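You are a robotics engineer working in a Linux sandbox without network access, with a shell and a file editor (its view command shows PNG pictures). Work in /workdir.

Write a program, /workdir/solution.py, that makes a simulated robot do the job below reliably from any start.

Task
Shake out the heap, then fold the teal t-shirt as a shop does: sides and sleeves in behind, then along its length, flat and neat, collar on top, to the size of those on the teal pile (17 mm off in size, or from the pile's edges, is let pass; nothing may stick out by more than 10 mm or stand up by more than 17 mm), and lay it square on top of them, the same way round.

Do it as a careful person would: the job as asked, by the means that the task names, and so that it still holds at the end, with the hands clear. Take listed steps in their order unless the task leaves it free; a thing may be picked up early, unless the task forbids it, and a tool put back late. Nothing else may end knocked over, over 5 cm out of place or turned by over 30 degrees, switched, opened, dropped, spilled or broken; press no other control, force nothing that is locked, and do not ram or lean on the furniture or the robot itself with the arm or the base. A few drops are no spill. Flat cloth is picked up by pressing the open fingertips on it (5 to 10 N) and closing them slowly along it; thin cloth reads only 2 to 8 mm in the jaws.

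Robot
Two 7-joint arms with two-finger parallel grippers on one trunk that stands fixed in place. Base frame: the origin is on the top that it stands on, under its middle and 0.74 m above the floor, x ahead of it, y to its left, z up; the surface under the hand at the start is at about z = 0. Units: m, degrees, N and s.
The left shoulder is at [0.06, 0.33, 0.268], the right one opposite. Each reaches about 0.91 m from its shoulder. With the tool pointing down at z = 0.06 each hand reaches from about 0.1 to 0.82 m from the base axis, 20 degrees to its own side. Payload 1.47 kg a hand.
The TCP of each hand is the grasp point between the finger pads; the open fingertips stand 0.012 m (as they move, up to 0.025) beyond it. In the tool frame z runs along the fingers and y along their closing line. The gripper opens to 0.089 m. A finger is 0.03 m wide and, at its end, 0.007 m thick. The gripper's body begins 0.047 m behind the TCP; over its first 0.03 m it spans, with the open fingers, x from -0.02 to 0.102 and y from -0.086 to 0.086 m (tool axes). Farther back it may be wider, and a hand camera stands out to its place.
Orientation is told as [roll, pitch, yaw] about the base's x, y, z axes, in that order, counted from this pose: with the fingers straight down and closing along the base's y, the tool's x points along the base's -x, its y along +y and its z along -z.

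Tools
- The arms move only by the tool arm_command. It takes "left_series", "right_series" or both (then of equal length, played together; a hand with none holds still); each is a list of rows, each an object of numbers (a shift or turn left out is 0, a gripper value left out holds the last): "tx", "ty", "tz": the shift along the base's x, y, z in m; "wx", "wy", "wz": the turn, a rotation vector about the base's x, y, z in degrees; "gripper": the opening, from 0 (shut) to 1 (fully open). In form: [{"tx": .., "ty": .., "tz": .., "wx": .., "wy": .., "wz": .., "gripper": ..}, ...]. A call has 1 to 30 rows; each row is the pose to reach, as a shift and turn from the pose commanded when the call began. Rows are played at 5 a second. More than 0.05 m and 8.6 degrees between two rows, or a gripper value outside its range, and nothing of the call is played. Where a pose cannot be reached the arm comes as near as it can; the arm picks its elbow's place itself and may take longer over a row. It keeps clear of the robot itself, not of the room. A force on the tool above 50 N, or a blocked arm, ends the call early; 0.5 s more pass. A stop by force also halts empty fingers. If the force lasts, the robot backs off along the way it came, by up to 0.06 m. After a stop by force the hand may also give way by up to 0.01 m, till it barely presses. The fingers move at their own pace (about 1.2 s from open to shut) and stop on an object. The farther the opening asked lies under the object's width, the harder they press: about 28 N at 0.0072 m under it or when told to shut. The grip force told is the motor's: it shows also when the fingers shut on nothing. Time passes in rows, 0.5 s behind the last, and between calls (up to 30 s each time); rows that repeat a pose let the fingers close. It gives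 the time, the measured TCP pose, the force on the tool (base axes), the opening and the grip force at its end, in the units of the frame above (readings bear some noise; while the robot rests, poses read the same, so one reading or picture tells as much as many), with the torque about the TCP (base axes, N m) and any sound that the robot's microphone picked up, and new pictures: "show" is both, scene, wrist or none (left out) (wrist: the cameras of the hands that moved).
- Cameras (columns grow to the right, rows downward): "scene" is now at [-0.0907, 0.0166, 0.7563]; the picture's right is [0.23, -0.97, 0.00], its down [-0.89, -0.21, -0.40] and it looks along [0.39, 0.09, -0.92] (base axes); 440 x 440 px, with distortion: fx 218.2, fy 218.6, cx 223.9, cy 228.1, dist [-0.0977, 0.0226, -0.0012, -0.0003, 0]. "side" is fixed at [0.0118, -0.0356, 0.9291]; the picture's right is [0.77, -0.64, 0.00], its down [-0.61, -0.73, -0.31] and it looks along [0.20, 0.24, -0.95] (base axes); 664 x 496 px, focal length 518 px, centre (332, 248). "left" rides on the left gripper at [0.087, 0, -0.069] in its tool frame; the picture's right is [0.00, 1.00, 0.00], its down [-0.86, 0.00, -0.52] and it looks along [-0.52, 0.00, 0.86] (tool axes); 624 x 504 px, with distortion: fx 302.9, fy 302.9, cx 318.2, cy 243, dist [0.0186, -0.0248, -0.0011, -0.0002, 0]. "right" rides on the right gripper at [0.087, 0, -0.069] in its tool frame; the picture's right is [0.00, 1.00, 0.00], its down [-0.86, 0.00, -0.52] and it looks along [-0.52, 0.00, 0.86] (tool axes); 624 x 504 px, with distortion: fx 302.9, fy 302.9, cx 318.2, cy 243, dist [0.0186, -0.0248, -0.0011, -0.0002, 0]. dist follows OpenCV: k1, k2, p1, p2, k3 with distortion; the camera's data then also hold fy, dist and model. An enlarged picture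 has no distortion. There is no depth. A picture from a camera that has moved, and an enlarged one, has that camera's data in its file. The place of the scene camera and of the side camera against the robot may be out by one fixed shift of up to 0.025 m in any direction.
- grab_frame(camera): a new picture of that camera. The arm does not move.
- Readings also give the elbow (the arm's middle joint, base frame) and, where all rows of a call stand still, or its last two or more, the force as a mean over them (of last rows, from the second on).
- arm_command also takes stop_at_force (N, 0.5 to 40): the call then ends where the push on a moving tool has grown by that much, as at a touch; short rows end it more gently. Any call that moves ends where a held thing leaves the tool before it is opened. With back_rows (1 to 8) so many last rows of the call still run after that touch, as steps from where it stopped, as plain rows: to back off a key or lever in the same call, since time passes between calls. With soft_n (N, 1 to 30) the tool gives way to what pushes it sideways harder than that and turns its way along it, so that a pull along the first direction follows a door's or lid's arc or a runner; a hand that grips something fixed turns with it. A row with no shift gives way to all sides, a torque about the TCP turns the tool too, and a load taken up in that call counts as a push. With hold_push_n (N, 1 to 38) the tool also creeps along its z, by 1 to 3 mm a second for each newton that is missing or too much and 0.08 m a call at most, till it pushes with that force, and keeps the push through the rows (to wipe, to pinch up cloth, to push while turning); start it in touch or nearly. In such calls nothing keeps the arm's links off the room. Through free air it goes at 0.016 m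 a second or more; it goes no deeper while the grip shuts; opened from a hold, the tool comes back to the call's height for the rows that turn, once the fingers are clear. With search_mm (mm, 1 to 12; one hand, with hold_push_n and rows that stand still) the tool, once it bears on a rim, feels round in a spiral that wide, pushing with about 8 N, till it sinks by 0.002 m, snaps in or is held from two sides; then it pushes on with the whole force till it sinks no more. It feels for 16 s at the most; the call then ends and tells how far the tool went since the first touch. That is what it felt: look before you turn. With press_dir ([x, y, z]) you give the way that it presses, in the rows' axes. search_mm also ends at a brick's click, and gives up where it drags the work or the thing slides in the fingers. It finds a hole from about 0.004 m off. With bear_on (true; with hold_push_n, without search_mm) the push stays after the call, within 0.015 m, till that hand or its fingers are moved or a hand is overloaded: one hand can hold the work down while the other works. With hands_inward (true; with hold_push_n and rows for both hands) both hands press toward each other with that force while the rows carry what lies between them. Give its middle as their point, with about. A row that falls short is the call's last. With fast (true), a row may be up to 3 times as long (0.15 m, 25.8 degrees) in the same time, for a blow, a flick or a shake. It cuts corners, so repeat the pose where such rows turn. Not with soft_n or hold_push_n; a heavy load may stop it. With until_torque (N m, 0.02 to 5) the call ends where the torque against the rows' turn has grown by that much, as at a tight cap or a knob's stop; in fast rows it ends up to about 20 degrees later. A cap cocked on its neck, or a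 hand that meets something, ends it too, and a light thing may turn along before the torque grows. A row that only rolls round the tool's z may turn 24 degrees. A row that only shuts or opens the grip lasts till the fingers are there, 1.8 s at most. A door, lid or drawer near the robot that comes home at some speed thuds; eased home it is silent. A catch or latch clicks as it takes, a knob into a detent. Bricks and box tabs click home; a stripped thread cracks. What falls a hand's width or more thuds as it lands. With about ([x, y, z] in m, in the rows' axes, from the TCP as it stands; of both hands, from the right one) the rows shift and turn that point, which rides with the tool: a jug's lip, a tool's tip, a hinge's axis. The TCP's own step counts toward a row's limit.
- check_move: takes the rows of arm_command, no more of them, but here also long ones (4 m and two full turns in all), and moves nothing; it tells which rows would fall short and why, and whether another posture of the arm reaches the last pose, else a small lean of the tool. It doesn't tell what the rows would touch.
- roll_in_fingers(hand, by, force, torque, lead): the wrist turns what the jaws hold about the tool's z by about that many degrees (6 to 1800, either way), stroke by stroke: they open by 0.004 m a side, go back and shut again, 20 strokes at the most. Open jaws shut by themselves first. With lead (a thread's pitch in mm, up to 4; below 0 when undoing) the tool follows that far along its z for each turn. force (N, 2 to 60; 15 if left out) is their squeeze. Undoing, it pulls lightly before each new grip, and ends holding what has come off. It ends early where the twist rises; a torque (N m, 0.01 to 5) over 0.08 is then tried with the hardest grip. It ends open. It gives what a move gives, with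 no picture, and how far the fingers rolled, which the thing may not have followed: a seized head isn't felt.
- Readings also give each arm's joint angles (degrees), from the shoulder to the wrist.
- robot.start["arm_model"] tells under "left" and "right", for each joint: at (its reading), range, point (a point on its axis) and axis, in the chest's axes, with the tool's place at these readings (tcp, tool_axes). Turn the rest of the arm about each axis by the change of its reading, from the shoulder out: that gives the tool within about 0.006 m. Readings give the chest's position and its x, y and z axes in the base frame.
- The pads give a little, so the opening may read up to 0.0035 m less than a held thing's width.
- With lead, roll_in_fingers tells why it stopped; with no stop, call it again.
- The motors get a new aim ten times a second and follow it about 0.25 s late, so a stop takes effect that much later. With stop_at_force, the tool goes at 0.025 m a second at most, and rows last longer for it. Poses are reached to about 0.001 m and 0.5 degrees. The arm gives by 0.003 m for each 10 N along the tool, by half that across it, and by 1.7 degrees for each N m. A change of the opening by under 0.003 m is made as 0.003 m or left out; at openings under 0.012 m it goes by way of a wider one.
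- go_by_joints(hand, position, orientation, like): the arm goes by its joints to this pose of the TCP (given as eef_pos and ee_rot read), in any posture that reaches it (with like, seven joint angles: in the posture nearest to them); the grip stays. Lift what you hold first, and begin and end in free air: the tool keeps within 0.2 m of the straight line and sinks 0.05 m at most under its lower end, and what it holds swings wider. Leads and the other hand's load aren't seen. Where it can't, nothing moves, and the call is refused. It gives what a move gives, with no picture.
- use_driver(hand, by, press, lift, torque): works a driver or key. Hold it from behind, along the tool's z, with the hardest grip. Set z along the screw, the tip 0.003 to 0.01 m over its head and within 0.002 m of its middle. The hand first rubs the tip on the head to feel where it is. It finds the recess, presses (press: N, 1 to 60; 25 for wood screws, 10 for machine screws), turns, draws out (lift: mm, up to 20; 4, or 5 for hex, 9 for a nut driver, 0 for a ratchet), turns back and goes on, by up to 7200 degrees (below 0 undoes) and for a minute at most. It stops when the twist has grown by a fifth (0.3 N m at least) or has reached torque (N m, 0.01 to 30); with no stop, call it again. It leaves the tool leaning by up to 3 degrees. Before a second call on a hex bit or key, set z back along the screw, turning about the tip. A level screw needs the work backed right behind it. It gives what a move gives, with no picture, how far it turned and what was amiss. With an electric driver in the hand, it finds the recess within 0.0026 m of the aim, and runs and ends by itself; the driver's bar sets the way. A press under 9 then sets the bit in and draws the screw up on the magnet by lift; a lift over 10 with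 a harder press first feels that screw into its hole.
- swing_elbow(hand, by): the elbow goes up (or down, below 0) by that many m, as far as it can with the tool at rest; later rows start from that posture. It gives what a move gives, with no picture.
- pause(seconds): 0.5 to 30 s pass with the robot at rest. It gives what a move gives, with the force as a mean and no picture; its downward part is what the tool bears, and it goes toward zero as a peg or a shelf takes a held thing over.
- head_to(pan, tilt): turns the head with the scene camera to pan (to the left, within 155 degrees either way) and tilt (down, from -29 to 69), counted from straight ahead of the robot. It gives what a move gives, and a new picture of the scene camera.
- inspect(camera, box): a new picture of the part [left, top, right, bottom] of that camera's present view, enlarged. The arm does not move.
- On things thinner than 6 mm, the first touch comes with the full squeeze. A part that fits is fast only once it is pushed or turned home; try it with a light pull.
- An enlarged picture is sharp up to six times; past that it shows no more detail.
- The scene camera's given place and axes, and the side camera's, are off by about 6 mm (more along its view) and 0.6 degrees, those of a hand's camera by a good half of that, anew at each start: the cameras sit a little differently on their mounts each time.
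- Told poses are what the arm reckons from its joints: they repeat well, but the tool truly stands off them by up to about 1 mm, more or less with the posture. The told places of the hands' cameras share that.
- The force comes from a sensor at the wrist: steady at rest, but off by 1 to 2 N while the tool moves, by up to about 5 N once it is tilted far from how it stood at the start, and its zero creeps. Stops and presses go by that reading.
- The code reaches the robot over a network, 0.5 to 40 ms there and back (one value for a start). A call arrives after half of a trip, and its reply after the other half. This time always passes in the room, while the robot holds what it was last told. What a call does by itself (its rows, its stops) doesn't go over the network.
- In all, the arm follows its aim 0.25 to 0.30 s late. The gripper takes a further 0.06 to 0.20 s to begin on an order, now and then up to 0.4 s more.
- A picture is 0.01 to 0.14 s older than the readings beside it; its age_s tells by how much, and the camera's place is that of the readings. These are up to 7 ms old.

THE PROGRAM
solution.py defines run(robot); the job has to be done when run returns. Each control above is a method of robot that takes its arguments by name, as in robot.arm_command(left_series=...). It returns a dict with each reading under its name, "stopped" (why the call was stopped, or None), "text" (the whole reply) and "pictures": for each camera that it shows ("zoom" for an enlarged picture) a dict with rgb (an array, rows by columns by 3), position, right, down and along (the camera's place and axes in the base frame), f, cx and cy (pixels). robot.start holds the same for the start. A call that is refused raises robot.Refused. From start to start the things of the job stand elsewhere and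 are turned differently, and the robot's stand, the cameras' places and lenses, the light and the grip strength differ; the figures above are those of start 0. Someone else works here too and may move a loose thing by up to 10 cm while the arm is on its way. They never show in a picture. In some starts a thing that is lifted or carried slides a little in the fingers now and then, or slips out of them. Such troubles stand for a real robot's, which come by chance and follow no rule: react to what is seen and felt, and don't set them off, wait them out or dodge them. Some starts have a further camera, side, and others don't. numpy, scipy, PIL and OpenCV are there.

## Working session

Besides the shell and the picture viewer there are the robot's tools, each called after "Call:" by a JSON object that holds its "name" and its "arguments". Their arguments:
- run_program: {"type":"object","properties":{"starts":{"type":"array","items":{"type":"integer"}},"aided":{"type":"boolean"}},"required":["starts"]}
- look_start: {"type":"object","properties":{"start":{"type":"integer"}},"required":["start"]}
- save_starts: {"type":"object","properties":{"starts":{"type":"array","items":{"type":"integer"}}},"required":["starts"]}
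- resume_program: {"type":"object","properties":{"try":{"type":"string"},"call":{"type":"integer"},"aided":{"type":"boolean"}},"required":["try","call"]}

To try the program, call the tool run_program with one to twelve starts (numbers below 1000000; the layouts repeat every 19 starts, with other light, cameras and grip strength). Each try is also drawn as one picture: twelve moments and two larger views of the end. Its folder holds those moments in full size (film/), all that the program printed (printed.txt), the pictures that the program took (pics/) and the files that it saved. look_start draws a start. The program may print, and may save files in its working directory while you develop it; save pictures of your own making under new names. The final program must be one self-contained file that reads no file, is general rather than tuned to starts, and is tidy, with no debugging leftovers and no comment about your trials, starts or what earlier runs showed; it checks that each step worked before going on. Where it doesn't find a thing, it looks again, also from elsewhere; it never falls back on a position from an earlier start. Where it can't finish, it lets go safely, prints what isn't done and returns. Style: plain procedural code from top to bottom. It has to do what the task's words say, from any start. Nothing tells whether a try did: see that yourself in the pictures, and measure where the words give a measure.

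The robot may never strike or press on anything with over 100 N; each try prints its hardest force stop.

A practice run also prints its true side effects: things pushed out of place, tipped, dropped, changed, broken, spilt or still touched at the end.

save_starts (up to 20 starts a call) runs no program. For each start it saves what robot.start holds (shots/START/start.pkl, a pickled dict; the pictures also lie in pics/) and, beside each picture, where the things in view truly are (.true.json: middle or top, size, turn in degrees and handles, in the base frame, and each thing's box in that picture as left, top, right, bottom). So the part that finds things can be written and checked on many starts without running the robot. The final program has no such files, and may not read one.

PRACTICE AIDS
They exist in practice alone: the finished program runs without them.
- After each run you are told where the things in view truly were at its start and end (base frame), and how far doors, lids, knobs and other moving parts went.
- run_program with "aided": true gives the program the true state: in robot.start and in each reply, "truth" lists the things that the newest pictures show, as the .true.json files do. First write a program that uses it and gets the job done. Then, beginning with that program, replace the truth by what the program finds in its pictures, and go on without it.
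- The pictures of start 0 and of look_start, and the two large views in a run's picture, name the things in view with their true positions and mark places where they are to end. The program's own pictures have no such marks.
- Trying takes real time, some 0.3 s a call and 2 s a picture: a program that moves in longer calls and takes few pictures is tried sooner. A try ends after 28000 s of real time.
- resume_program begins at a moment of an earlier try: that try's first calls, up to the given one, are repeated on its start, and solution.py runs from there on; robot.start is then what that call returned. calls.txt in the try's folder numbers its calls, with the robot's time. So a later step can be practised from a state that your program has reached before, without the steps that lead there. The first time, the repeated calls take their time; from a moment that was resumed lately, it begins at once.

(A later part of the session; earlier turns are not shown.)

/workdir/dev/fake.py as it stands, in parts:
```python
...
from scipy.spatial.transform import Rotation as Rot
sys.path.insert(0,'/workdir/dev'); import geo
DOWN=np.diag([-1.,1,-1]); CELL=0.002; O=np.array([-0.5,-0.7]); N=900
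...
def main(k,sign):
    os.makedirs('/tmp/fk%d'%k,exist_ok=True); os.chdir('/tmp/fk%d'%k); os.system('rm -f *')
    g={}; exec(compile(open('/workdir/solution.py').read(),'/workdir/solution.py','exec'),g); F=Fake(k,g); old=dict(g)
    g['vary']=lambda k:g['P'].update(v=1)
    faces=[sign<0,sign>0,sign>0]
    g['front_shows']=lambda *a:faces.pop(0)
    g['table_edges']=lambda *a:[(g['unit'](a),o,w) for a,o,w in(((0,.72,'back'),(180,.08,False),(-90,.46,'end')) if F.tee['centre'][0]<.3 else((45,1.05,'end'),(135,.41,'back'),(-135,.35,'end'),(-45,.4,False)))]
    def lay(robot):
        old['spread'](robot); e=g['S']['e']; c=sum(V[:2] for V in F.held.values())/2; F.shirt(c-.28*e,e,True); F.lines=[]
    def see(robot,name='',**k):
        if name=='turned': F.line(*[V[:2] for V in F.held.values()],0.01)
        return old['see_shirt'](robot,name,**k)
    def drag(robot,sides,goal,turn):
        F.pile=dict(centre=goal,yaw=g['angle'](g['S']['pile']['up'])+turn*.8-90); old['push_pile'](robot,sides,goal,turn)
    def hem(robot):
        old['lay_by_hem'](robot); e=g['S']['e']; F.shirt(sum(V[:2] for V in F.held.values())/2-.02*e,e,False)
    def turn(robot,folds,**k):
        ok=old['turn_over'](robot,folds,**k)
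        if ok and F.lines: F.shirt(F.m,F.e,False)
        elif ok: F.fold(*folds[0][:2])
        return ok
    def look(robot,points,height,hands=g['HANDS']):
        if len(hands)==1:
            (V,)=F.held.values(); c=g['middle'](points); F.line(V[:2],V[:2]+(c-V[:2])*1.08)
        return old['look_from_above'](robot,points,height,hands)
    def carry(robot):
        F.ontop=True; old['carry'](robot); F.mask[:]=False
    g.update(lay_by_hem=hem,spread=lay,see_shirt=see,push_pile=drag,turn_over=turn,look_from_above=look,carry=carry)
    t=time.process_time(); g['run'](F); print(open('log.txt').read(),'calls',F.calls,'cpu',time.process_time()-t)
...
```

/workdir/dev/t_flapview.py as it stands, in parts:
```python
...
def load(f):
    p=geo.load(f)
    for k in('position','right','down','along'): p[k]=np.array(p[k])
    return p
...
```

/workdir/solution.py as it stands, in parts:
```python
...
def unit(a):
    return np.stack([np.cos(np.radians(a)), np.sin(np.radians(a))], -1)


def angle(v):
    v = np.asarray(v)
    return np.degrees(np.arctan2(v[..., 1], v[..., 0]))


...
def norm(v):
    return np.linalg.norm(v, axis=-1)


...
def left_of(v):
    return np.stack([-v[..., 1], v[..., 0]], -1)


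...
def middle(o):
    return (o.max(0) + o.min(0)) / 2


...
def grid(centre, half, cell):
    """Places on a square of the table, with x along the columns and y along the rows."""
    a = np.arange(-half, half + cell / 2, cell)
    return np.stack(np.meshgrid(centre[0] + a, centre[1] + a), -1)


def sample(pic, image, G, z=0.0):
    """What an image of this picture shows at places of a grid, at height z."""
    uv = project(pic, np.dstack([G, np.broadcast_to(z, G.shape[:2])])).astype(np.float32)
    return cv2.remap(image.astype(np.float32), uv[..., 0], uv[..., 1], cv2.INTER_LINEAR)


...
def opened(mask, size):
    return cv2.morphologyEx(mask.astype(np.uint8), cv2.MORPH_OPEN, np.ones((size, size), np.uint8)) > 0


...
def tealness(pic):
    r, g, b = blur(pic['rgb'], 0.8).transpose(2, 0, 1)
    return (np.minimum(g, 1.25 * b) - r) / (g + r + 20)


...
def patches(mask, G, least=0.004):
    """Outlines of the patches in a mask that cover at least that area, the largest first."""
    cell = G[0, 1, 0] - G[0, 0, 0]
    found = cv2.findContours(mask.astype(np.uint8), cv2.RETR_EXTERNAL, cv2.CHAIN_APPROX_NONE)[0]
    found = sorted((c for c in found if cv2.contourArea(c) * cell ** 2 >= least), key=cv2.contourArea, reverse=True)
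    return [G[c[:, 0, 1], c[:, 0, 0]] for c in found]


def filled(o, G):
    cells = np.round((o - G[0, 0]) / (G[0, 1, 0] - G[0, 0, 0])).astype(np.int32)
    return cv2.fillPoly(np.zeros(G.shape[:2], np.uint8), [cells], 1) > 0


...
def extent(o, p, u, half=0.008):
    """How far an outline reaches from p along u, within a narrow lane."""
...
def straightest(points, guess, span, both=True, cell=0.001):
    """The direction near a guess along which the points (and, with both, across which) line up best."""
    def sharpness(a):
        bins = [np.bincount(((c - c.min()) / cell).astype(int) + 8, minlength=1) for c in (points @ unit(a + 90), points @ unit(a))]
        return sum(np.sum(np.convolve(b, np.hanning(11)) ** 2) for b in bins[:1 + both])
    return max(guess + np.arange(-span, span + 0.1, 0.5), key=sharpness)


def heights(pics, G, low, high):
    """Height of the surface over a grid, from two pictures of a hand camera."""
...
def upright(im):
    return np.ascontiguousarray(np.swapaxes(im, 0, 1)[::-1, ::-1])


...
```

View /tmp/a.png

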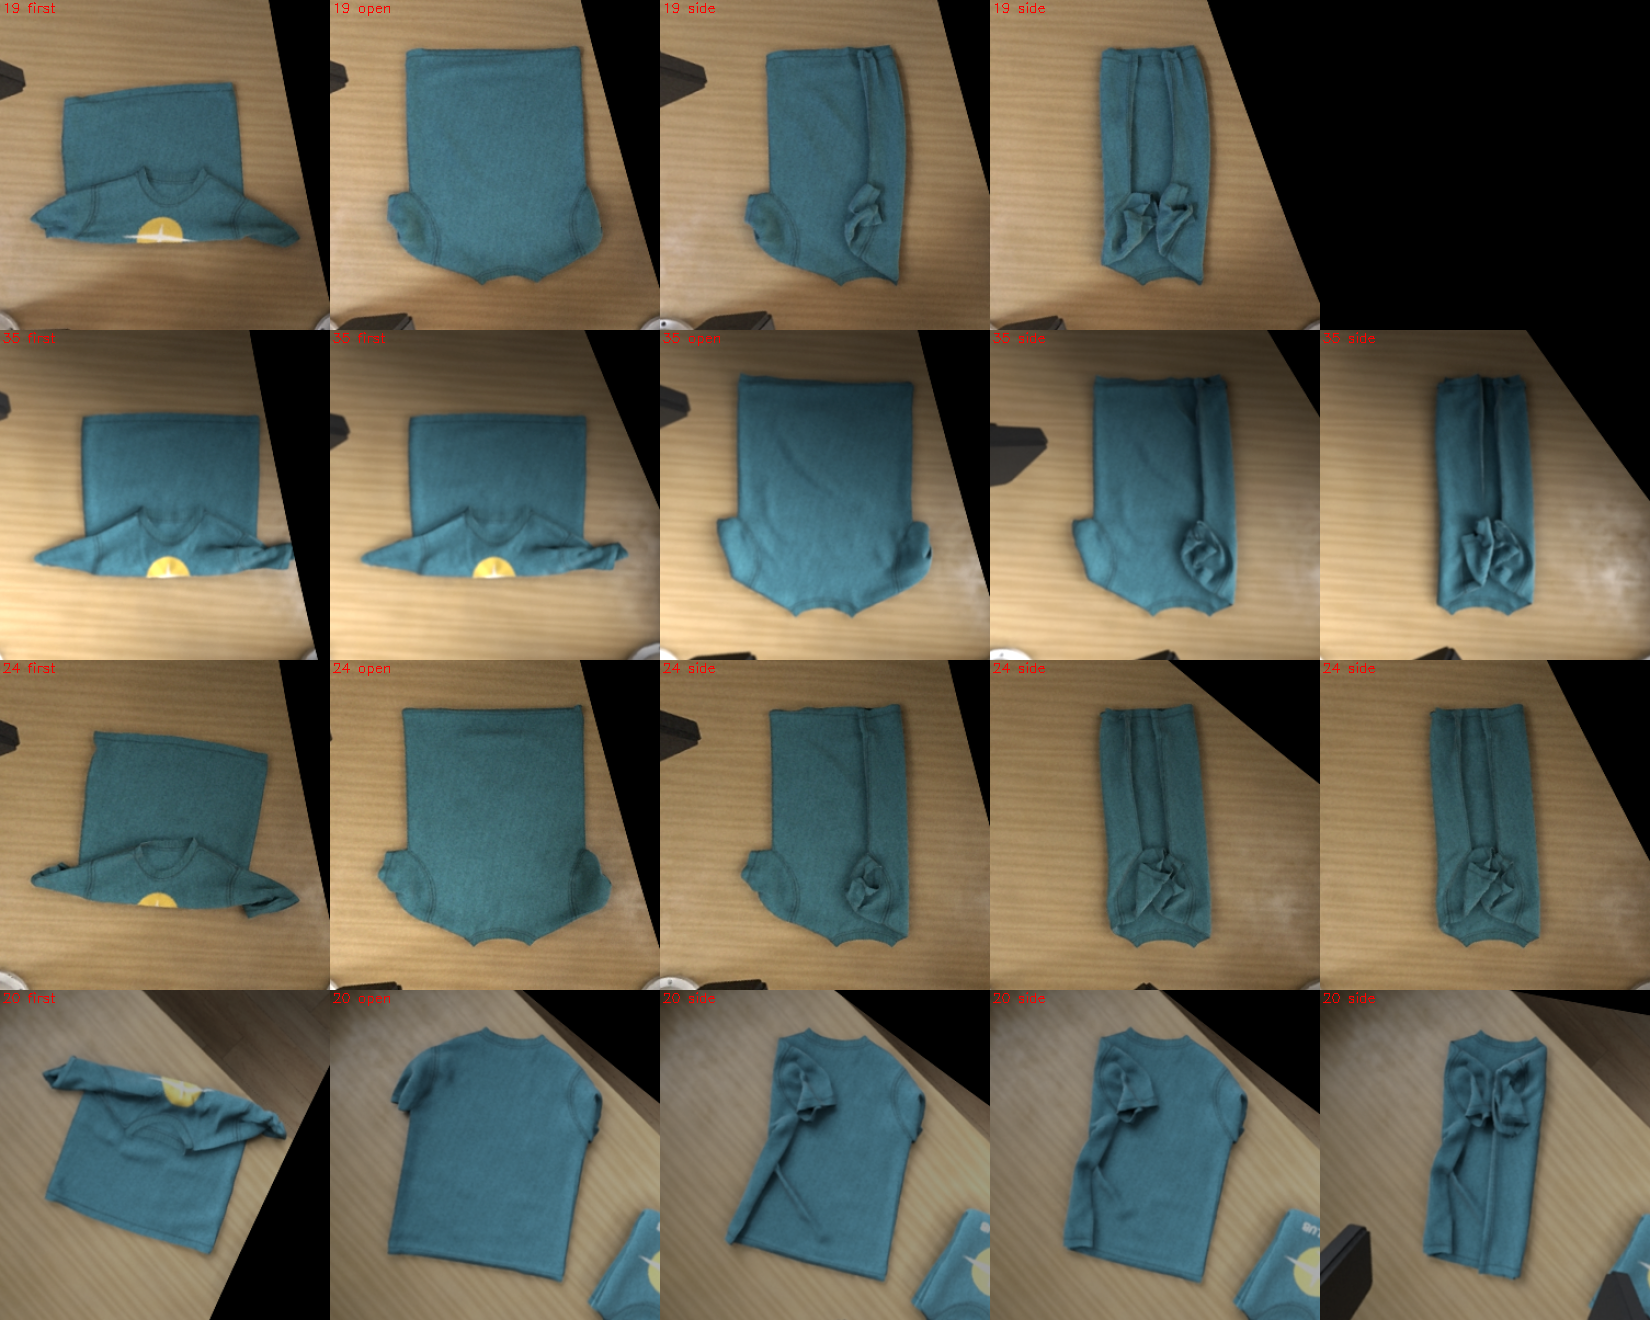

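```bash
cd /workdir && grep -H "travel room" runs/02[5-9]*/log.txt runs/03*/log.txt | cut -c1-100; echo; grep -H "elbow" runs/03[01]*/log.txt | awk '{print}' | grep -E "\-0\.0[0-9]+ *\]|\-0\.0[0-9]+ .*\]$" | cut -c1-140; echo; tail -32 runs/031_start20/log.txt | cut -c1-330 | grep -v truth; echo; grep -v truth runs/031_start21/log.txt | cut -c1-250
```

```text
runs/031_start20/log.txt:   travel room -0.055 2

runs/031_start19/log.txt:      elbow right 246.1 [0.027 0.045 0.062] [ 0.039  0.014 -0.006]
runs/031_start20/log.txt:      elbow left 354.9 [0.144 0.144 0.144] [-0.029 -0.028 -0.027]
runs/031_start20/log.txt:      elbow left 355.8 [0.144 0.144 0.144] [-0.029 -0.028 -0.027]
runs/031_start35/log.txt:      elbow right 195.1 [0.007 0.015 0.024] [ 0.006  0.003 -0.005]
runs/031_start35/log.txt:      elbow right 195.9 [0.003 0.011 0.02 ] [ 0.009  0.006 -0.001]
runs/031_start35/log.txt:      elbow right 196.9 [0.019 0.029 0.038] [-0.    -0.006 -0.011]
runs/031_start35/log.txt:      elbow right 311.2 [0.021 0.038 0.055] [ 0.035  0.011 -0.009]

relief piled median 0.016 p95 0.030 p99.5 0.035
relief piled median 0.019 p95 0.030 p99.5 0.036
== put_back 322.6
astray 0.049 [0.023 0.041] -9
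push left 0.026 [ 0.264 -0.016] 10 [0.333, 0.137, -0.009, 55.289, -5.694, -8.22] 322.6
      elbow left 341.6 [0.111 0.125 0.139] [0.031 0.015 0.003]
      elbow left 343.2 [0.001 0.008 0.017] [0.029 0.031 0.032]
clutter 43 [-0.12 -0.17] [-0.07 -0.1 ]
   travel room -0.055 2
   >> 354.9 right hand out of reach, approached as far as the arm can: row 21 (row 21: the arm would meet the other arm; short by 0.046 m and 7.0 degrees) / the left forearm leant on something, up to 108 N / stopped in row 21 (left hand): the arm was blocked (forearm on something outside); the commanded pose is [([-0.0519, 0.428
!! Halt an arm was stopped
      elbow left 354.9 [0.144 0.144 0.144] [-0.029 -0.028 -0.027]
      refused it found no way there; nothing moved
      refused it found no way there; nothing moved
      elbow left 355.8 [0.144 0.144 0.144] [-0.029 -0.028 -0.027]
   >> 357.2 the left forearm leant on something, up to 11 N 
   >> 361.6 the left forearm leant on something, up to 30 N 
   >> 362.8 the left forearm leant on something, up to 11 N 
end t 362.8 | l [0.377, 0.513, 0.225] F-0.1 gap 0.0888 q[24, -35, -47, 140, -29, 64, 24] | r [0.424, -0.349, 0.226] F0.2 gap 0.0888 q[0, -24, -1, 141, -1, 57, 0]

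   edge 45 1.07 0.19 0.008
   edge 135 0.44 0.27 0.014
   edge -135 0.32 0.33 0.018
   edge -45 0.4 -0.14 0.022
clutter 75 [-0.13 -0.17] [ 0.02 -0.06]
shirt [array([ 0.25, -0.07]), array([0.52, 0.33])] [np.True_, np.False_]
      elbow left 15.3 [0.1   0.11  0.117] [0.054 0.052 0.048]
      elbow left 16.7 [0.003 0.012 0.02 ] [0.042 0.041 0.039]
clutter 84 [-0.16 -0.17] [-0.02 -0.06]
pile {'centre': [0.219, -0.094], 'up': [-0.868, 0.497], 'length': 0.227, 'width': 0.181, 'top': 0.04, 'disc': [0.242, -0.107]} 150.2
relief pile median 0.039 p95 0.045 p99.5 0.047
pile {'centre': [0.22, -0.095], 'up': [-0.867, 0.498], 'length': 0.227, 'width': 0.183, 'top': 0.039, 'disc': [0.243, -0.108]} 150.1
work place [0.45 0.22] -10 -0.119
== spread 20.2
both ends: room 0.009 {'left': [0.37, 0.31, 0.0, -7.61, 0.0, 0.0], 'right': [0.58, 0.25, 0.0, 39.39, 23.19, 19.04]}
draw right [0.086 0.16 ] 0.019 1
   press {'r': (0.4, 0.002)}
   press {'r': (4.4, -0.0018)}
pinched t 36.3 | r [0.374, 0.306, 0.029] F3.3 gap 0.0027 q[60, 60, 15, 61, -38, 59, 95]
   >> 38.6 right hand out of reach, approached as far as the arm can: row 9 (row 9: the arm would meet the other arm; short by 0.045 m and 3.0 degrees) 
!! Halt an arm was stopped
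   >> 41.0 right hand out of reach, approached as far as the arm can: row 5 (row 5: the arm would meet the other arm; short by 0.023 m and 0.0 degrees) 
   >> 42.3 right hand out of reach, approached as far as the arm can: row 4 (row 4: the arm would meet the other arm; short by 0.021 m and 0.0 degrees) 
   >> 43.6 right hand out of reach, approached as far as the arm can: row 4 (row 4: the arm would meet the other arm; short by 0.017 m and 0.0 degrees) 
      elbow right 47.2 [0.007 0.016] [0.006 0.   ]
      elbow right 48.0 [0.002 0.011] [0.009 0.004]
end t 48.7 | l [0.376, 0.513, 0.225] F0.2 gap 0.0887 q[12, -30, -38, 141, -22, 60, 18] | r [0.425, -0.349, 0.226] F0.0 gap 0.0887 q[2, -24, -4, 142, -2, 56, 2]grep: warning: stray \ before -
```

```bash
cd /workdir && ls runs/031_start24/pics | tr '\n' ' '; echo; cat runs/031_start24/pics/$(ls runs/031_start24/pics | grep json | tail -1); echo; cat dev/geo.py | head -40; for s in 19 35 24 20; do echo "-- $s"; sed -n '/== fetch_pile/,$p' runs/031_start$s/log.txt | grep -E "^pile|truth|relief|^packet" | uniq | cut -c1-250; done
```

```text
000_left.json 000_left.png 000_right.json 000_right.png 000_scene.json 000_scene.png 000_side.json 000_side.png 001_scene.json 001_scene.png 002_scene.json 002_scene.png 012_left.json 012_left.png 014_left.json 014_left.png 016_left.json 016_left.png 022_left.json 022_left.png 038_right.json 038_right.png 054_scene.json 054_scene.png 055_zoom.json 055_zoom.png 061_left.json 061_left.png 075_left.json 075_left.png 089_left.json 089_left.png 100_left.json 100_left.png 102_left.json 102_left.png 121_left.json 121_left.png 123_left.json 123_left.png 131_left.json 131_left.png 134_left.json 134_left.png 136_left.json 136_left.png 145_left.json 145_left.png 156_left.json 156_left.png 169_left.json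 169_left.png 171_left.json 171_left.png 179_left.json 179_left.png 181_left.json 181_left.png 188_left.json 188_left.png 192_left.json 192_left.png 204_left.json 204_left.png 206_left.json 206_left.png 213_left.json 213_left.png 215_left.json 215_left.png 217_left.json 217_left.png 219_left.json 219_left.png 
{"position": [0.5154, -0.2843, 0.4202], "right": [-0.804, -0.5947, 0.001], "down": [-0.5897, 0.7975, 0.1272], "along": [-0.0764, 0.1018, -0.9919], "f": 302.9, "cx": 318.2, "cy": 243.0, "fy": 302.9, "dist": [0.0186, -0.0248, -0.0011, -0.0002, 0], "model": "radial", "age_s": 0.079}
import numpy as np, cv2
def project(p, P):
    P=np.asarray(P,float); d=P-np.asarray(p['position'])
    z=d@np.asarray(p['along']); zz=np.maximum(z,1e-3); x=d@np.asarray(p['right'])/zz; y=d@np.asarray(p['down'])/zz
    r2=x*x+y*y
    if p.get('dist') is not None:
        k1,k2,p1,p2,k3=p['dist']; s=1+k1*r2+k2*r2*r2+k3*r2**3
        x,y=x*s+2*p1*x*y+p2*(r2+2*x*x), y*s+p1*(r2+2*y*y)+2*p2*x*y
    u=p['f']*x+p['cx']; v=p.get('fy',p['f'])*y+p['cy']
    bad=(z<0.01)|(r2>3.2)
    return np.where(bad,-1e4,u),np.where(bad,-1e4,v)
def top(p,x0,x1,y0,y1,res,z=0.0,grid=True):
    xs=np.arange(x1,x0,-res); ys=np.arange(y1,y0,-res)
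    X,Y=np.meshgrid(xs,ys,indexing='ij')
    u,v=project(p,np.stack([X,Y,0*X+z],-1))
    im=cv2.remap(p['rgb'],u.astype('f4'),v.astype('f4'),cv2.INTER_LINEAR)[...,::-1].copy()
    if grid:
        o=im.copy()
        for x in np.arange(np.ceil(x0*10),x1*10)/10:
            r=int(round((x1-x)/res)); cv2.line(o,(0,r),(im.shape[1],r),(255,255,255),1); cv2.putText(im,'%.1f'%x,(0,r-2),0,.4,(0,0,255),1);cv2.putText(o,'%.1f'%x,(0,r-2),0,.4,(0,0,255),1)
        for y in np.arange(np.ceil(y0*10),y1*10)/10:
            c=int(round((y1-y)/res)); cv2.line(o,(c,0),(c,im.shape[0]),(255,255,255),1); cv2.putText(im,'%.1f'%y,(c+2,10),0,.4,(0,0,255),1);cv2.putText(o,'%.1f'%y,(c+2,10),0,.4,(0,0,255),1)
        im=cv2.addWeighted(im,.75,o,.25,0)
    return im
import json
def load(f):
    f=f[:-4] if f.endswith('.png') else f
    p=json.load(open(f+'.json')); p['rgb']=cv2.imread(f+'.png')[...,::-1].copy(); return p
def ray(p,u,v):
    K=np.array([[p['f'],0,p['cx']],[0,p.get('fy',p['f']),p['cy']],[0,0,1]])
    x=cv2.undistortPointsIter(np.array([[[u,v]]],float),K,np.array(p.get('dist',[0]*5),float),None,None,(3,50,1e-9))[0,0]
    return x[0]*np.array(p['right'])+x[1]*np.array(p['down'])+np.array(p['along'])
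def ground(p,u,v,z=0):
    d=ray(p,u,v); o=np.array(p['position']); return o+d*(z-o[2])/d[2]
-- 19
    truth {'centre': [0.328, -0.009, 0.011], 'corners': [[0.197, -0.09, 0.004], [0.424, -0.109, 0.009], [0.422, 0.09, 0.016], [0.234, 0.094, 0.003]], 'top_z': 0.033, 'lies_open': 0.29, 'neck': [0.209, -0.036, 0.002]}
packet 0.227 0.202 fill 0.872 174.5
    truth {'centre': [0.328, -0.009, 0.011], 'corners': [[0.197, -0.09, 0.004], [0.424, -0.109, 0.009], [0.422, 0.09, 0.016], [0.234, 0.094, 0.003]], 'top_z': 0.033, 'lies_open': 0.29, 'neck': [0.209, -0.036, 0.002]}
    truth pile [0.129, 0.545, 0.031] -105.0
pile {'centre': [0.129, 0.547], 'up': [0.968, -0.25], 'length': 0.227, 'width': 0.182, 'top': 0.033, 'disc': [0.104, 0.554]} -14.5
    truth {'centre': [0.328, -0.009, 0.011], 'corners': [[0.197, -0.09, 0.004], [0.424, -0.109, 0.009], [0.422, 0.09, 0.016], [0.234, 0.094, 0.003]], 'top_z': 0.033, 'lies_open': 0.29, 'neck': [0.209, -0.036, 0.002]}
    truth pile [0.363, 0.382, 0.031] -106.0
pile {'centre': [0.362, 0.386], 'up': [0.965, -0.264], 'length': 0.225, 'width': 0.182, 'top': 0.033, 'disc': [0.337, 0.392]} -15.3
    truth {'centre': [0.333, 0.387, 0.055], 'corners': [[0.204, 0.335, 0.042], [0.43, 0.257, 0.039], [0.473, 0.444, 0.051], [0.286, 0.505, 0.061]], 'top_z': 0.083, 'lies_open': 0.31, 'neck': [0.44, 0.312, 0.043]}
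    truth pile [0.363, 0.382, 0.031] -106.0
    truth {'centre': [0.333, 0.387, 0.055], 'corners': [[0.204, 0.335, 0.042], [0.43, 0.257, 0.039], [0.473, 0.444, 0.051], [0.286, 0.505, 0.061]], 'top_z': 0.083, 'lies_open': 0.31, 'neck': [0.44, 0.312, 0.043]}
    truth pile [0.363, 0.382, 0.031] -106.0
relief piled median 0.028 p95 0.039 p99.5 0.043
-- 35
    truth {'centre': [0.326, -0.012, 0.012], 'corners': [[0.214, 0.075, 0.005], [0.219, -0.091, 0.007], [0.427, -0.091, 0.013], [0.424, 0.07, 0.009]], 'top_z': 0.035, 'lies_open': 0.26, 'neck': [0.212, -0.004, 0.003]}
packet 0.226 0.174 fill 0.929 -179.5
    truth {'centre': [0.326, -0.012, 0.012], 'corners': [[0.214, 0.075, 0.005], [0.219, -0.091, 0.007], [0.427, -0.091, 0.013], [0.424, 0.07, 0.009]], 'top_z': 0.035, 'lies_open': 0.26, 'neck': [0.212, -0.004, 0.003]}
    truth pile [0.104, 0.534, 0.031] -59.0
pile {'centre': [0.108, 0.533], 'up': [0.855, 0.518], 'length': 0.229, 'width': 0.184, 'top': 0.034, 'disc': [0.085, 0.518]} 31.2
    truth {'centre': [0.326, -0.012, 0.012], 'corners': [[0.214, 0.075, 0.005], [0.219, -0.091, 0.007], [0.427, -0.091, 0.013], [0.424, 0.07, 0.009]], 'top_z': 0.035, 'lies_open': 0.26, 'neck': [0.212, -0.004, 0.003]}
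    truth pile [0.392, 0.378, 0.031] -107.0
pile {'centre': [0.398, 0.381], 'up': [0.958, -0.287], 'length': 0.226, 'width': 0.182, 'top': 0.034, 'disc': [0.372, 0.388]} -16.7
    truth {'centre': [0.37, 0.4, 0.057], 'corners': [[0.252, 0.357, 0.058], [0.455, 0.295, 0.048], [0.515, 0.449, 0.044], [0.299, 0.5, 0.058]], 'top_z': 0.083, 'lies_open': 0.28, 'neck': [0.494, 0.373, 0.043]}
    truth pile [0.392, 0.378, 0.031] -107.0
    truth {'centre': [0.37, 0.4, 0.057], 'corners': [[0.252, 0.357, 0.058], [0.455, 0.295, 0.048], [0.515, 0.449, 0.044], [0.299, 0.5, 0.058]], 'top_z': 0.083, 'lies_open': 0.28, 'neck': [0.494, 0.373, 0.043]}
    truth pile [0.392, 0.378, 0.031] -107.0
relief piled median 0.034 p95 0.047 p99.5 0.049
-- 24
    truth {'centre': [0.317, -0.027, 0.011], 'corners': [[0.216, 0.06, 0.007], [0.213, -0.115, 0.002], [0.422, -0.107, 0.01], [0.406, 0.068, 0.008]], 'top_z': 0.036, 'lies_open': 0.28, 'neck': [0.204, -0.038, 0.002]}
packet 0.226 0.195 fill 0.89 -176.0
    truth {'centre': [0.317, -0.027, 0.011], 'corners': [[0.216, 0.06, 0.007], [0.213, -0.115, 0.002], [0.422, -0.107, 0.01], [0.406, 0.068, 0.008]], 'top_z': 0.036, 'lies_open': 0.28, 'neck': [0.204, -0.038, 0.002]}
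    truth pile [0.05, 0.512, 0.031] -90.0
pile {'centre': [0.048, 0.512], 'up': [1.0, 0.009], 'length': 0.226, 'width': 0.19, 'top': 0.036, 'disc': [0.022, 0.512]} 0.5
    truth {'centre': [0.317, -0.027, 0.011], 'corners': [[0.216, 0.06, 0.007], [0.213, -0.115, 0.002], [0.422, -0.107, 0.01], [0.406, 0.068, 0.008]], 'top_z': 0.036, 'lies_open': 0.28, 'neck': [0.204, -0.038, 0.002]}
    truth pile [0.364, 0.264, 0.031] -165.0
pile {'centre': [0.363, 0.266], 'up': [0.265, -0.964], 'length': 0.226, 'width': 0.186, 'top': 0.036, 'disc': [0.356, 0.29]} -74.6
    truth {'centre': [0.356, 0.287, 0.055], 'corners': [[0.249, 0.368, 0.056], [0.301, 0.154, 0.046], [0.477, 0.211, 0.05], [0.405, 0.409, 0.052]], 'top_z': 0.073, 'lies_open': 0.3, 'neck': [0.386, 0.172, 0.043]}
    truth pile [0.364, 0.264, 0.031] -165.0
    truth {'centre': [0.356, 0.287, 0.055], 'corners': [[0.249, 0.368, 0.056], [0.301, 0.154, 0.046], [0.477, 0.211, 0.05], [0.405, 0.409, 0.052]], 'top_z': 0.073, 'lies_open': 0.3, 'neck': [0.386, 0.172, 0.043]}
    truth pile [0.364, 0.264, 0.031] -165.0
relief piled median 0.031 p95 0.039 p99.5 0.039
    truth {'centre': [0.377, 0.29, 0.052], 'corners': [[0.263, 0.358, 0.053], [0.321, 0.151, 0.048], [0.498, 0.215, 0.037], [0.437, 0.406, 0.047]], 'top_z': 0.073, 'lies_open': 0.31, 'neck': [0.409, 0.17, 0.043]}
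    truth pile [0.372, 0.266, 0.031] -164.0
    truth {'centre': [0.377, 0.29, 0.052], 'corners': [[0.263, 0.358, 0.053], [0.321, 0.151, 0.048], [0.498, 0.215, 0.037], [0.437, 0.406, 0.047]], 'top_z': 0.073, 'lies_open': 0.31, 'neck': [0.409, 0.17, 0.043]}
    truth pile [0.372, 0.266, 0.031] -164.0
relief piled median 0.028 p95 0.038 p99.5 0.041
    truth {'centre': [0.418, 0.307, 0.042], 'corners': [[0.306, 0.38, 0.049], [0.365, 0.169, 0.053], [0.531, 0.223, 0.006], [0.478, 0.414, 0.014]], 'top_z': 0.068, 'lies_open': 0.29, 'neck': [0.451, 0.187, 0.043]}
    truth pile [0.372, 0.262, 0.031] -166.0
    truth {'centre': [0.418, 0.307, 0.042], 'corners': [[0.306, 0.38, 0.049], [0.365, 0.169, 0.053], [0.531, 0.223, 0.006], [0.478, 0.414, 0.014]], 'top_z': 0.068, 'lies_open': 0.29, 'neck': [0.451, 0.187, 0.043]}
    truth pile [0.372, 0.262, 0.031] -166.0
relief piled median 0.023 p95 0.031 p99.5 0.033
    truth {'centre': [0.09, 0.66, 0.031], 'corners': [[-0.025, 0.715, 0.016], [0.066, 0.521, 0.053], [0.215, 0.595, 0.007], [0.14, 0.77, 0.011]], 'top_z': 0.066, 'lies_open': 0.28, 'neck': [0.146, 0.561, 0.043]}
    truth pile [0.056, 0.55, 0.031] -134.0
    truth {'centre': [0.09, 0.66, 0.031], 'corners': [[-0.025, 0.715, 0.016], [0.066, 0.521, 0.053], [0.215, 0.595, 0.007], [0.14, 0.77, 0.011]], 'top_z': 0.066, 'lies_open': 0.28, 'neck': [0.146, 0.561, 0.043]}
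    truth pile [0.056, 0.55, 0.031] -134.0
    truth {'centre': [0.09, 0.66, 0.031], 'corners': [[-0.025, 0.715, 0.016], [0.066, 0.521, 0.053], [0.215, 0.595, 0.007], [0.14, 0.77, 0.011]], 'top_z': 0.066, 'lies_open': 0.28, 'neck': [0.146, 0.561, 0.043]}
    truth pile [0.056, 0.55, 0.031] -134.0
    truth {'centre': [0.09, 0.66, 0.031], 'corners': [[-0.025, 0.715, 0.016], [0.066, 0.521, 0.053], [0.215, 0.595, 0.007], [0.14, 0.77, 0.011]], 'top_z': 0.066, 'lies_open': 0.28, 'neck': [0.146, 0.561, 0.043]}
-- 20
    truth {'centre': [0.58, 0.285, 0.012], 'corners': [[0.685, 0.183, 0.003], [0.702, 0.346, 0.004], [0.494, 0.385, 0.012], [0.473, 0.211, 0.012]], 'top_z': 0.038, 'lies_open': 0.29, 'neck': [0.695, 0.249, 0.002]}
    truth pile [0.264, -0.012, 0.031] 64.0
packet 0.234 0.196 fill 0.899 -9.5
    truth {'centre': [0.58, 0.285, 0.012], 'corners': [[0.685, 0.183, 0.003], [0.702, 0.346, 0.004], [0.494, 0.385, 0.012], [0.473, 0.211, 0.012]], 'top_z': 0.038, 'lies_open': 0.29, 'neck': [0.695, 0.249, 0.002]}
    truth pile [0.264, -0.012, 0.031] 64.0
pile {'centre': [0.264, -0.016], 'up': [-0.905, 0.426], 'length': 0.228, 'width': 0.182, 'top': 0.038, 'disc': [0.288, -0.028]} 154.8
    truth {'centre': [0.58, 0.285, 0.012], 'corners': [[0.685, 0.183, 0.003], [0.702, 0.346, 0.004], [0.494, 0.385, 0.012], [0.473, 0.211, 0.012]], 'top_z': 0.038, 'lies_open': 0.29, 'neck': [0.695, 0.249, 0.002]}
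    truth pile [0.286, 0.029, 0.031] 54.0
pile {'centre': [0.287, 0.025], 'up': [-0.822, 0.569], 'length': 0.229, 'width': 0.182, 'top': 0.038, 'disc': [0.309, 0.01]} 145.3
    truth {'centre': [0.309, -0.005, 0.055], 'corners': [[0.342, -0.123, 0.051], [0.44, 0.023, 0.049], [0.259, 0.135, 0.049], [0.152, -0.006, 0.041]], 'top_z': 0.077, 'lies_open': 0.3, 'neck': [0.193, 0.061, 0.043]}
    truth pile [0.288, 0.027, 0.031] 55.0
    truth {'centre': [0.309, -0.005, 0.055], 'corners': [[0.342, -0.123, 0.051], [0.44, 0.023, 0.049], [0.259, 0.135, 0.049], [0.152, -0.006, 0.041]], 'top_z': 0.077, 'lies_open': 0.3, 'neck': [0.193, 0.061, 0.043]}
    truth pile [0.288, 0.027, 0.031] 55.0
relief piled median 0.033 p95 0.041 p99.5 0.041
    truth {'centre': [0.296, -0.037, 0.042], 'corners': [[0.33, -0.151, 0.016], [0.424, -0.005, 0.039], [0.247, 0.1, 0.044], [0.151, -0.033, 0.001]], 'top_z': 0.076, 'lies_open': 0.28, 'neck': [0.176, 0.022, 0.044]}
    truth pile [0.29, 0.042, 0.031] 57.0
    truth {'centre': [0.296, -0.037, 0.042], 'corners': [[0.33, -0.151, 0.016], [0.424, -0.005, 0.039], [0.247, 0.1, 0.044], [0.151, -0.033, 0.001]], 'top_z': 0.076, 'lies_open': 0.28, 'neck': [0.176, 0.022, 0.044]}
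    truth pile [0.29, 0.042, 0.031] 57.0
relief piled median 0.016 p95 0.030 p99.5 0.035
    truth {'centre': [0.297, -0.038, 0.041], 'corners': [[0.332, -0.153, 0.016], [0.423, 0.003, 0.042], [0.252, 0.101, 0.044], [0.151, -0.03, 0.001]], 'top_z': 0.074, 'lies_open': 0.28, 'neck': [0.178, 0.024, 0.044]}
    truth pile [0.29, 0.042, 0.031] 57.0
    truth {'centre': [0.297, -0.038, 0.041], 'corners': [[0.332, -0.153, 0.016], [0.423, 0.003, 0.042], [0.252, 0.101, 0.044], [0.151, -0.03, 0.001]], 'top_z': 0.074, 'lies_open': 0.28, 'neck': [0.178, 0.024, 0.044]}
    truth pile [0.29, 0.042, 0.031] 57.0
relief piled median 0.019 p95 0.030 p99.5 0.036
    truth {'centre': [0.278, -0.096, 0.039], 'corners': [[0.331, -0.205, 0.013], [0.395, -0.037, 0.04], [0.207, 0.03, 0.043], [0.134, -0.1, 0.001]], 'top_z': 0.073, 'lies_open': 0.28, 'neck': [0.148, -0.057, 0.043]}
    truth pile [0.258, -0.013, 0.031] 69.0
    truth {'centre': [0.278, -0.096, 0.039], 'corners': [[0.331, -0.205, 0.013], [0.395, -0.037, 0.04], [0.207, 0.03, 0.043], [0.134, -0.1, 0.001]], 'top_z': 0.073, 'lies_open': 0.28, 'neck': [0.148, -0.057, 0.043]}
    truth pile [0.258, -0.013, 0.031] 69.0
    truth {'centre': [0.278, -0.096, 0.039], 'corners': [[0.331, -0.205, 0.013], [0.395, -0.037, 0.04], [0.207, 0.03, 0.043], [0.134, -0.1, 0.001]], 'top_z': 0.073, 'lies_open': 0.28, 'neck': [0.148, -0.057, 0.043]}
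    truth pile [0.258, -0.013, 0.031] 69.0
    truth {'centre': [0.278, -0.096, 0.039], 'corners': [[0.331, -0.205, 0.013], [0.395, -0.037, 0.04], [0.207, 0.03, 0.043], [0.134, -0.1, 0.001]], 'top_z': 0.073, 'lies_open': 0.28, 'neck': [0.148, -0.057, 0.043]}
    truth pile [0.258, -0.013, 0.031] 69.0
```

```bash
cd /workdir && cat > /tmp/p1.py <<'EOF'
import sys,glob,numpy as np,cv2
sys.path.insert(0,'/workdir/dev'); import geo
exec(open('/workdir/solution.py').read())
import os; os.chdir('/tmp')
cases=[('19',-2,[0.362,0.386],-15.3,.033,.227),('35',-2,[0.398,0.381],-16.7,.034,.226),('24',None,[0.363,0.266],-74.6,.036,.226),('20',None,[0.287,0.025],145.3,.038,.234)]
out=[]
for s,k,c,a,top,L in cases:
    fs=sorted(glob.glob(f'/workdir/runs/031_start{s}/pics/*_[lr]*.png'))
    pics=[geo.load(f) for f in fs]
    c=np.array(c)
    pairs=[(p,q,f) for p,q,f in zip(pics,pics[1:],fs) if abs(norm(np.subtract(p['position'],q['position']))-.07)<.004 and norm(np.array(p['position'][:2])-c)<.2 and p['position'][2]>.36]
    for p,q,f in pairs[-3:][:2] if s in('24',) else pairs[-1:] if s!='20' else pairs[1:2]:
        for x in(p,q):
            for n in('position','right','down','along'): x[n]=np.array(x[n])
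        G=grid(c,.18,.001); H=heights([p,q],G,top-.012,top+.07)
        cloth=filled(patches(np.all([sample(x,tealness(x),G,top+.012)>.06 for x in(p,q)],0),G)[0],G)
        thick=opened(cloth&(H>top+.016),15)
        o=patches(thick,G)[0]
        up=unit(straightest(o[(o-c)@unit(a)<.06],a,20)); d=left_of(up)
        m=middle(o)
        l=np.mean([extent(o,m+s_*up,d) for s_ in(-.05,0,.05)]); r=np.mean([extent(o,m+s_*up,-d) for s_ in(-.05,0,.05)])
        m=m+(l-r)/2*d; back=extent(o,m,-up,.06); m=m+(L/2-back)*up
        u=patches(cloth,G)[0]
        print(s,f[-12:],'centre',np.round(m,3),'off',np.round([(m-c)@unit(a),(m-c)@unit(a+90)],3),'turn',round(angle(up)-a,1),'w',round(l+r,3),'union',np.round([((u-c)@unit(a+t)).max() for t in(0,180,90,-90)],3))
        rgb=np.ascontiguousarray(sample(p,p['rgb'],G,top+.02)[...,::-1].clip(0,255).astype('u1'))
        col=cv2.applyColorMap(np.clip((H-top)/.05*255,0,255).astype('u1'),cv2.COLORMAP_JET); col[~cloth]//=4
        px=lambda P:[np.round((np.array(P)-G[0,0])/.001).astype('i4')]
        for im in(rgb,col):
            cv2.polylines(im,px(o),True,(255,255,255),1)
            cv2.polylines(im,px([m+x*L/2*up+y*(l+r)/2*d for x,y in((1,1),(1,-1),(-1,-1),(-1,1))]),True,(0,255,0),1)
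            cv2.polylines(im,px([c+x*.1145*unit(a)+y*.0945*unit(a+90) for x,y in((1,1),(1,-1),(-1,-1),(-1,1))]),True,(0,0,255),1)
        out.append(np.vstack([upright(rgb),upright(col)]))
cv2.imwrite('/tmp/a.png',np.hstack(out))
EOF
python3 /tmp/p1.py
```

```text
19 134_left.png centre [0.348 0.384] off [-0.013 -0.006] turn -2.0 w 0.2 union [0.112 0.14  0.102 0.11 ]
35 177_left.png centre [0.382 0.399] off [-0.02   0.013] turn 3.5 w 0.184 union [0.108 0.135 0.109 0.088]
24 171_left.png centre [0.384 0.276] off [-0.004  0.023] turn 2.0 w 0.101 union [0.108 0.129 0.104 0.083]
24 179_left.png centre [0.378 0.283] off [-0.012  0.019] turn 0.5 w 0.194 union [0.119 0.129 0.121 0.083]
20 164_left.png centre [0.29  0.013] off [-0.009  0.008] turn 0.0 w 0.187 union [0.112 0.136 0.111 0.093]
```

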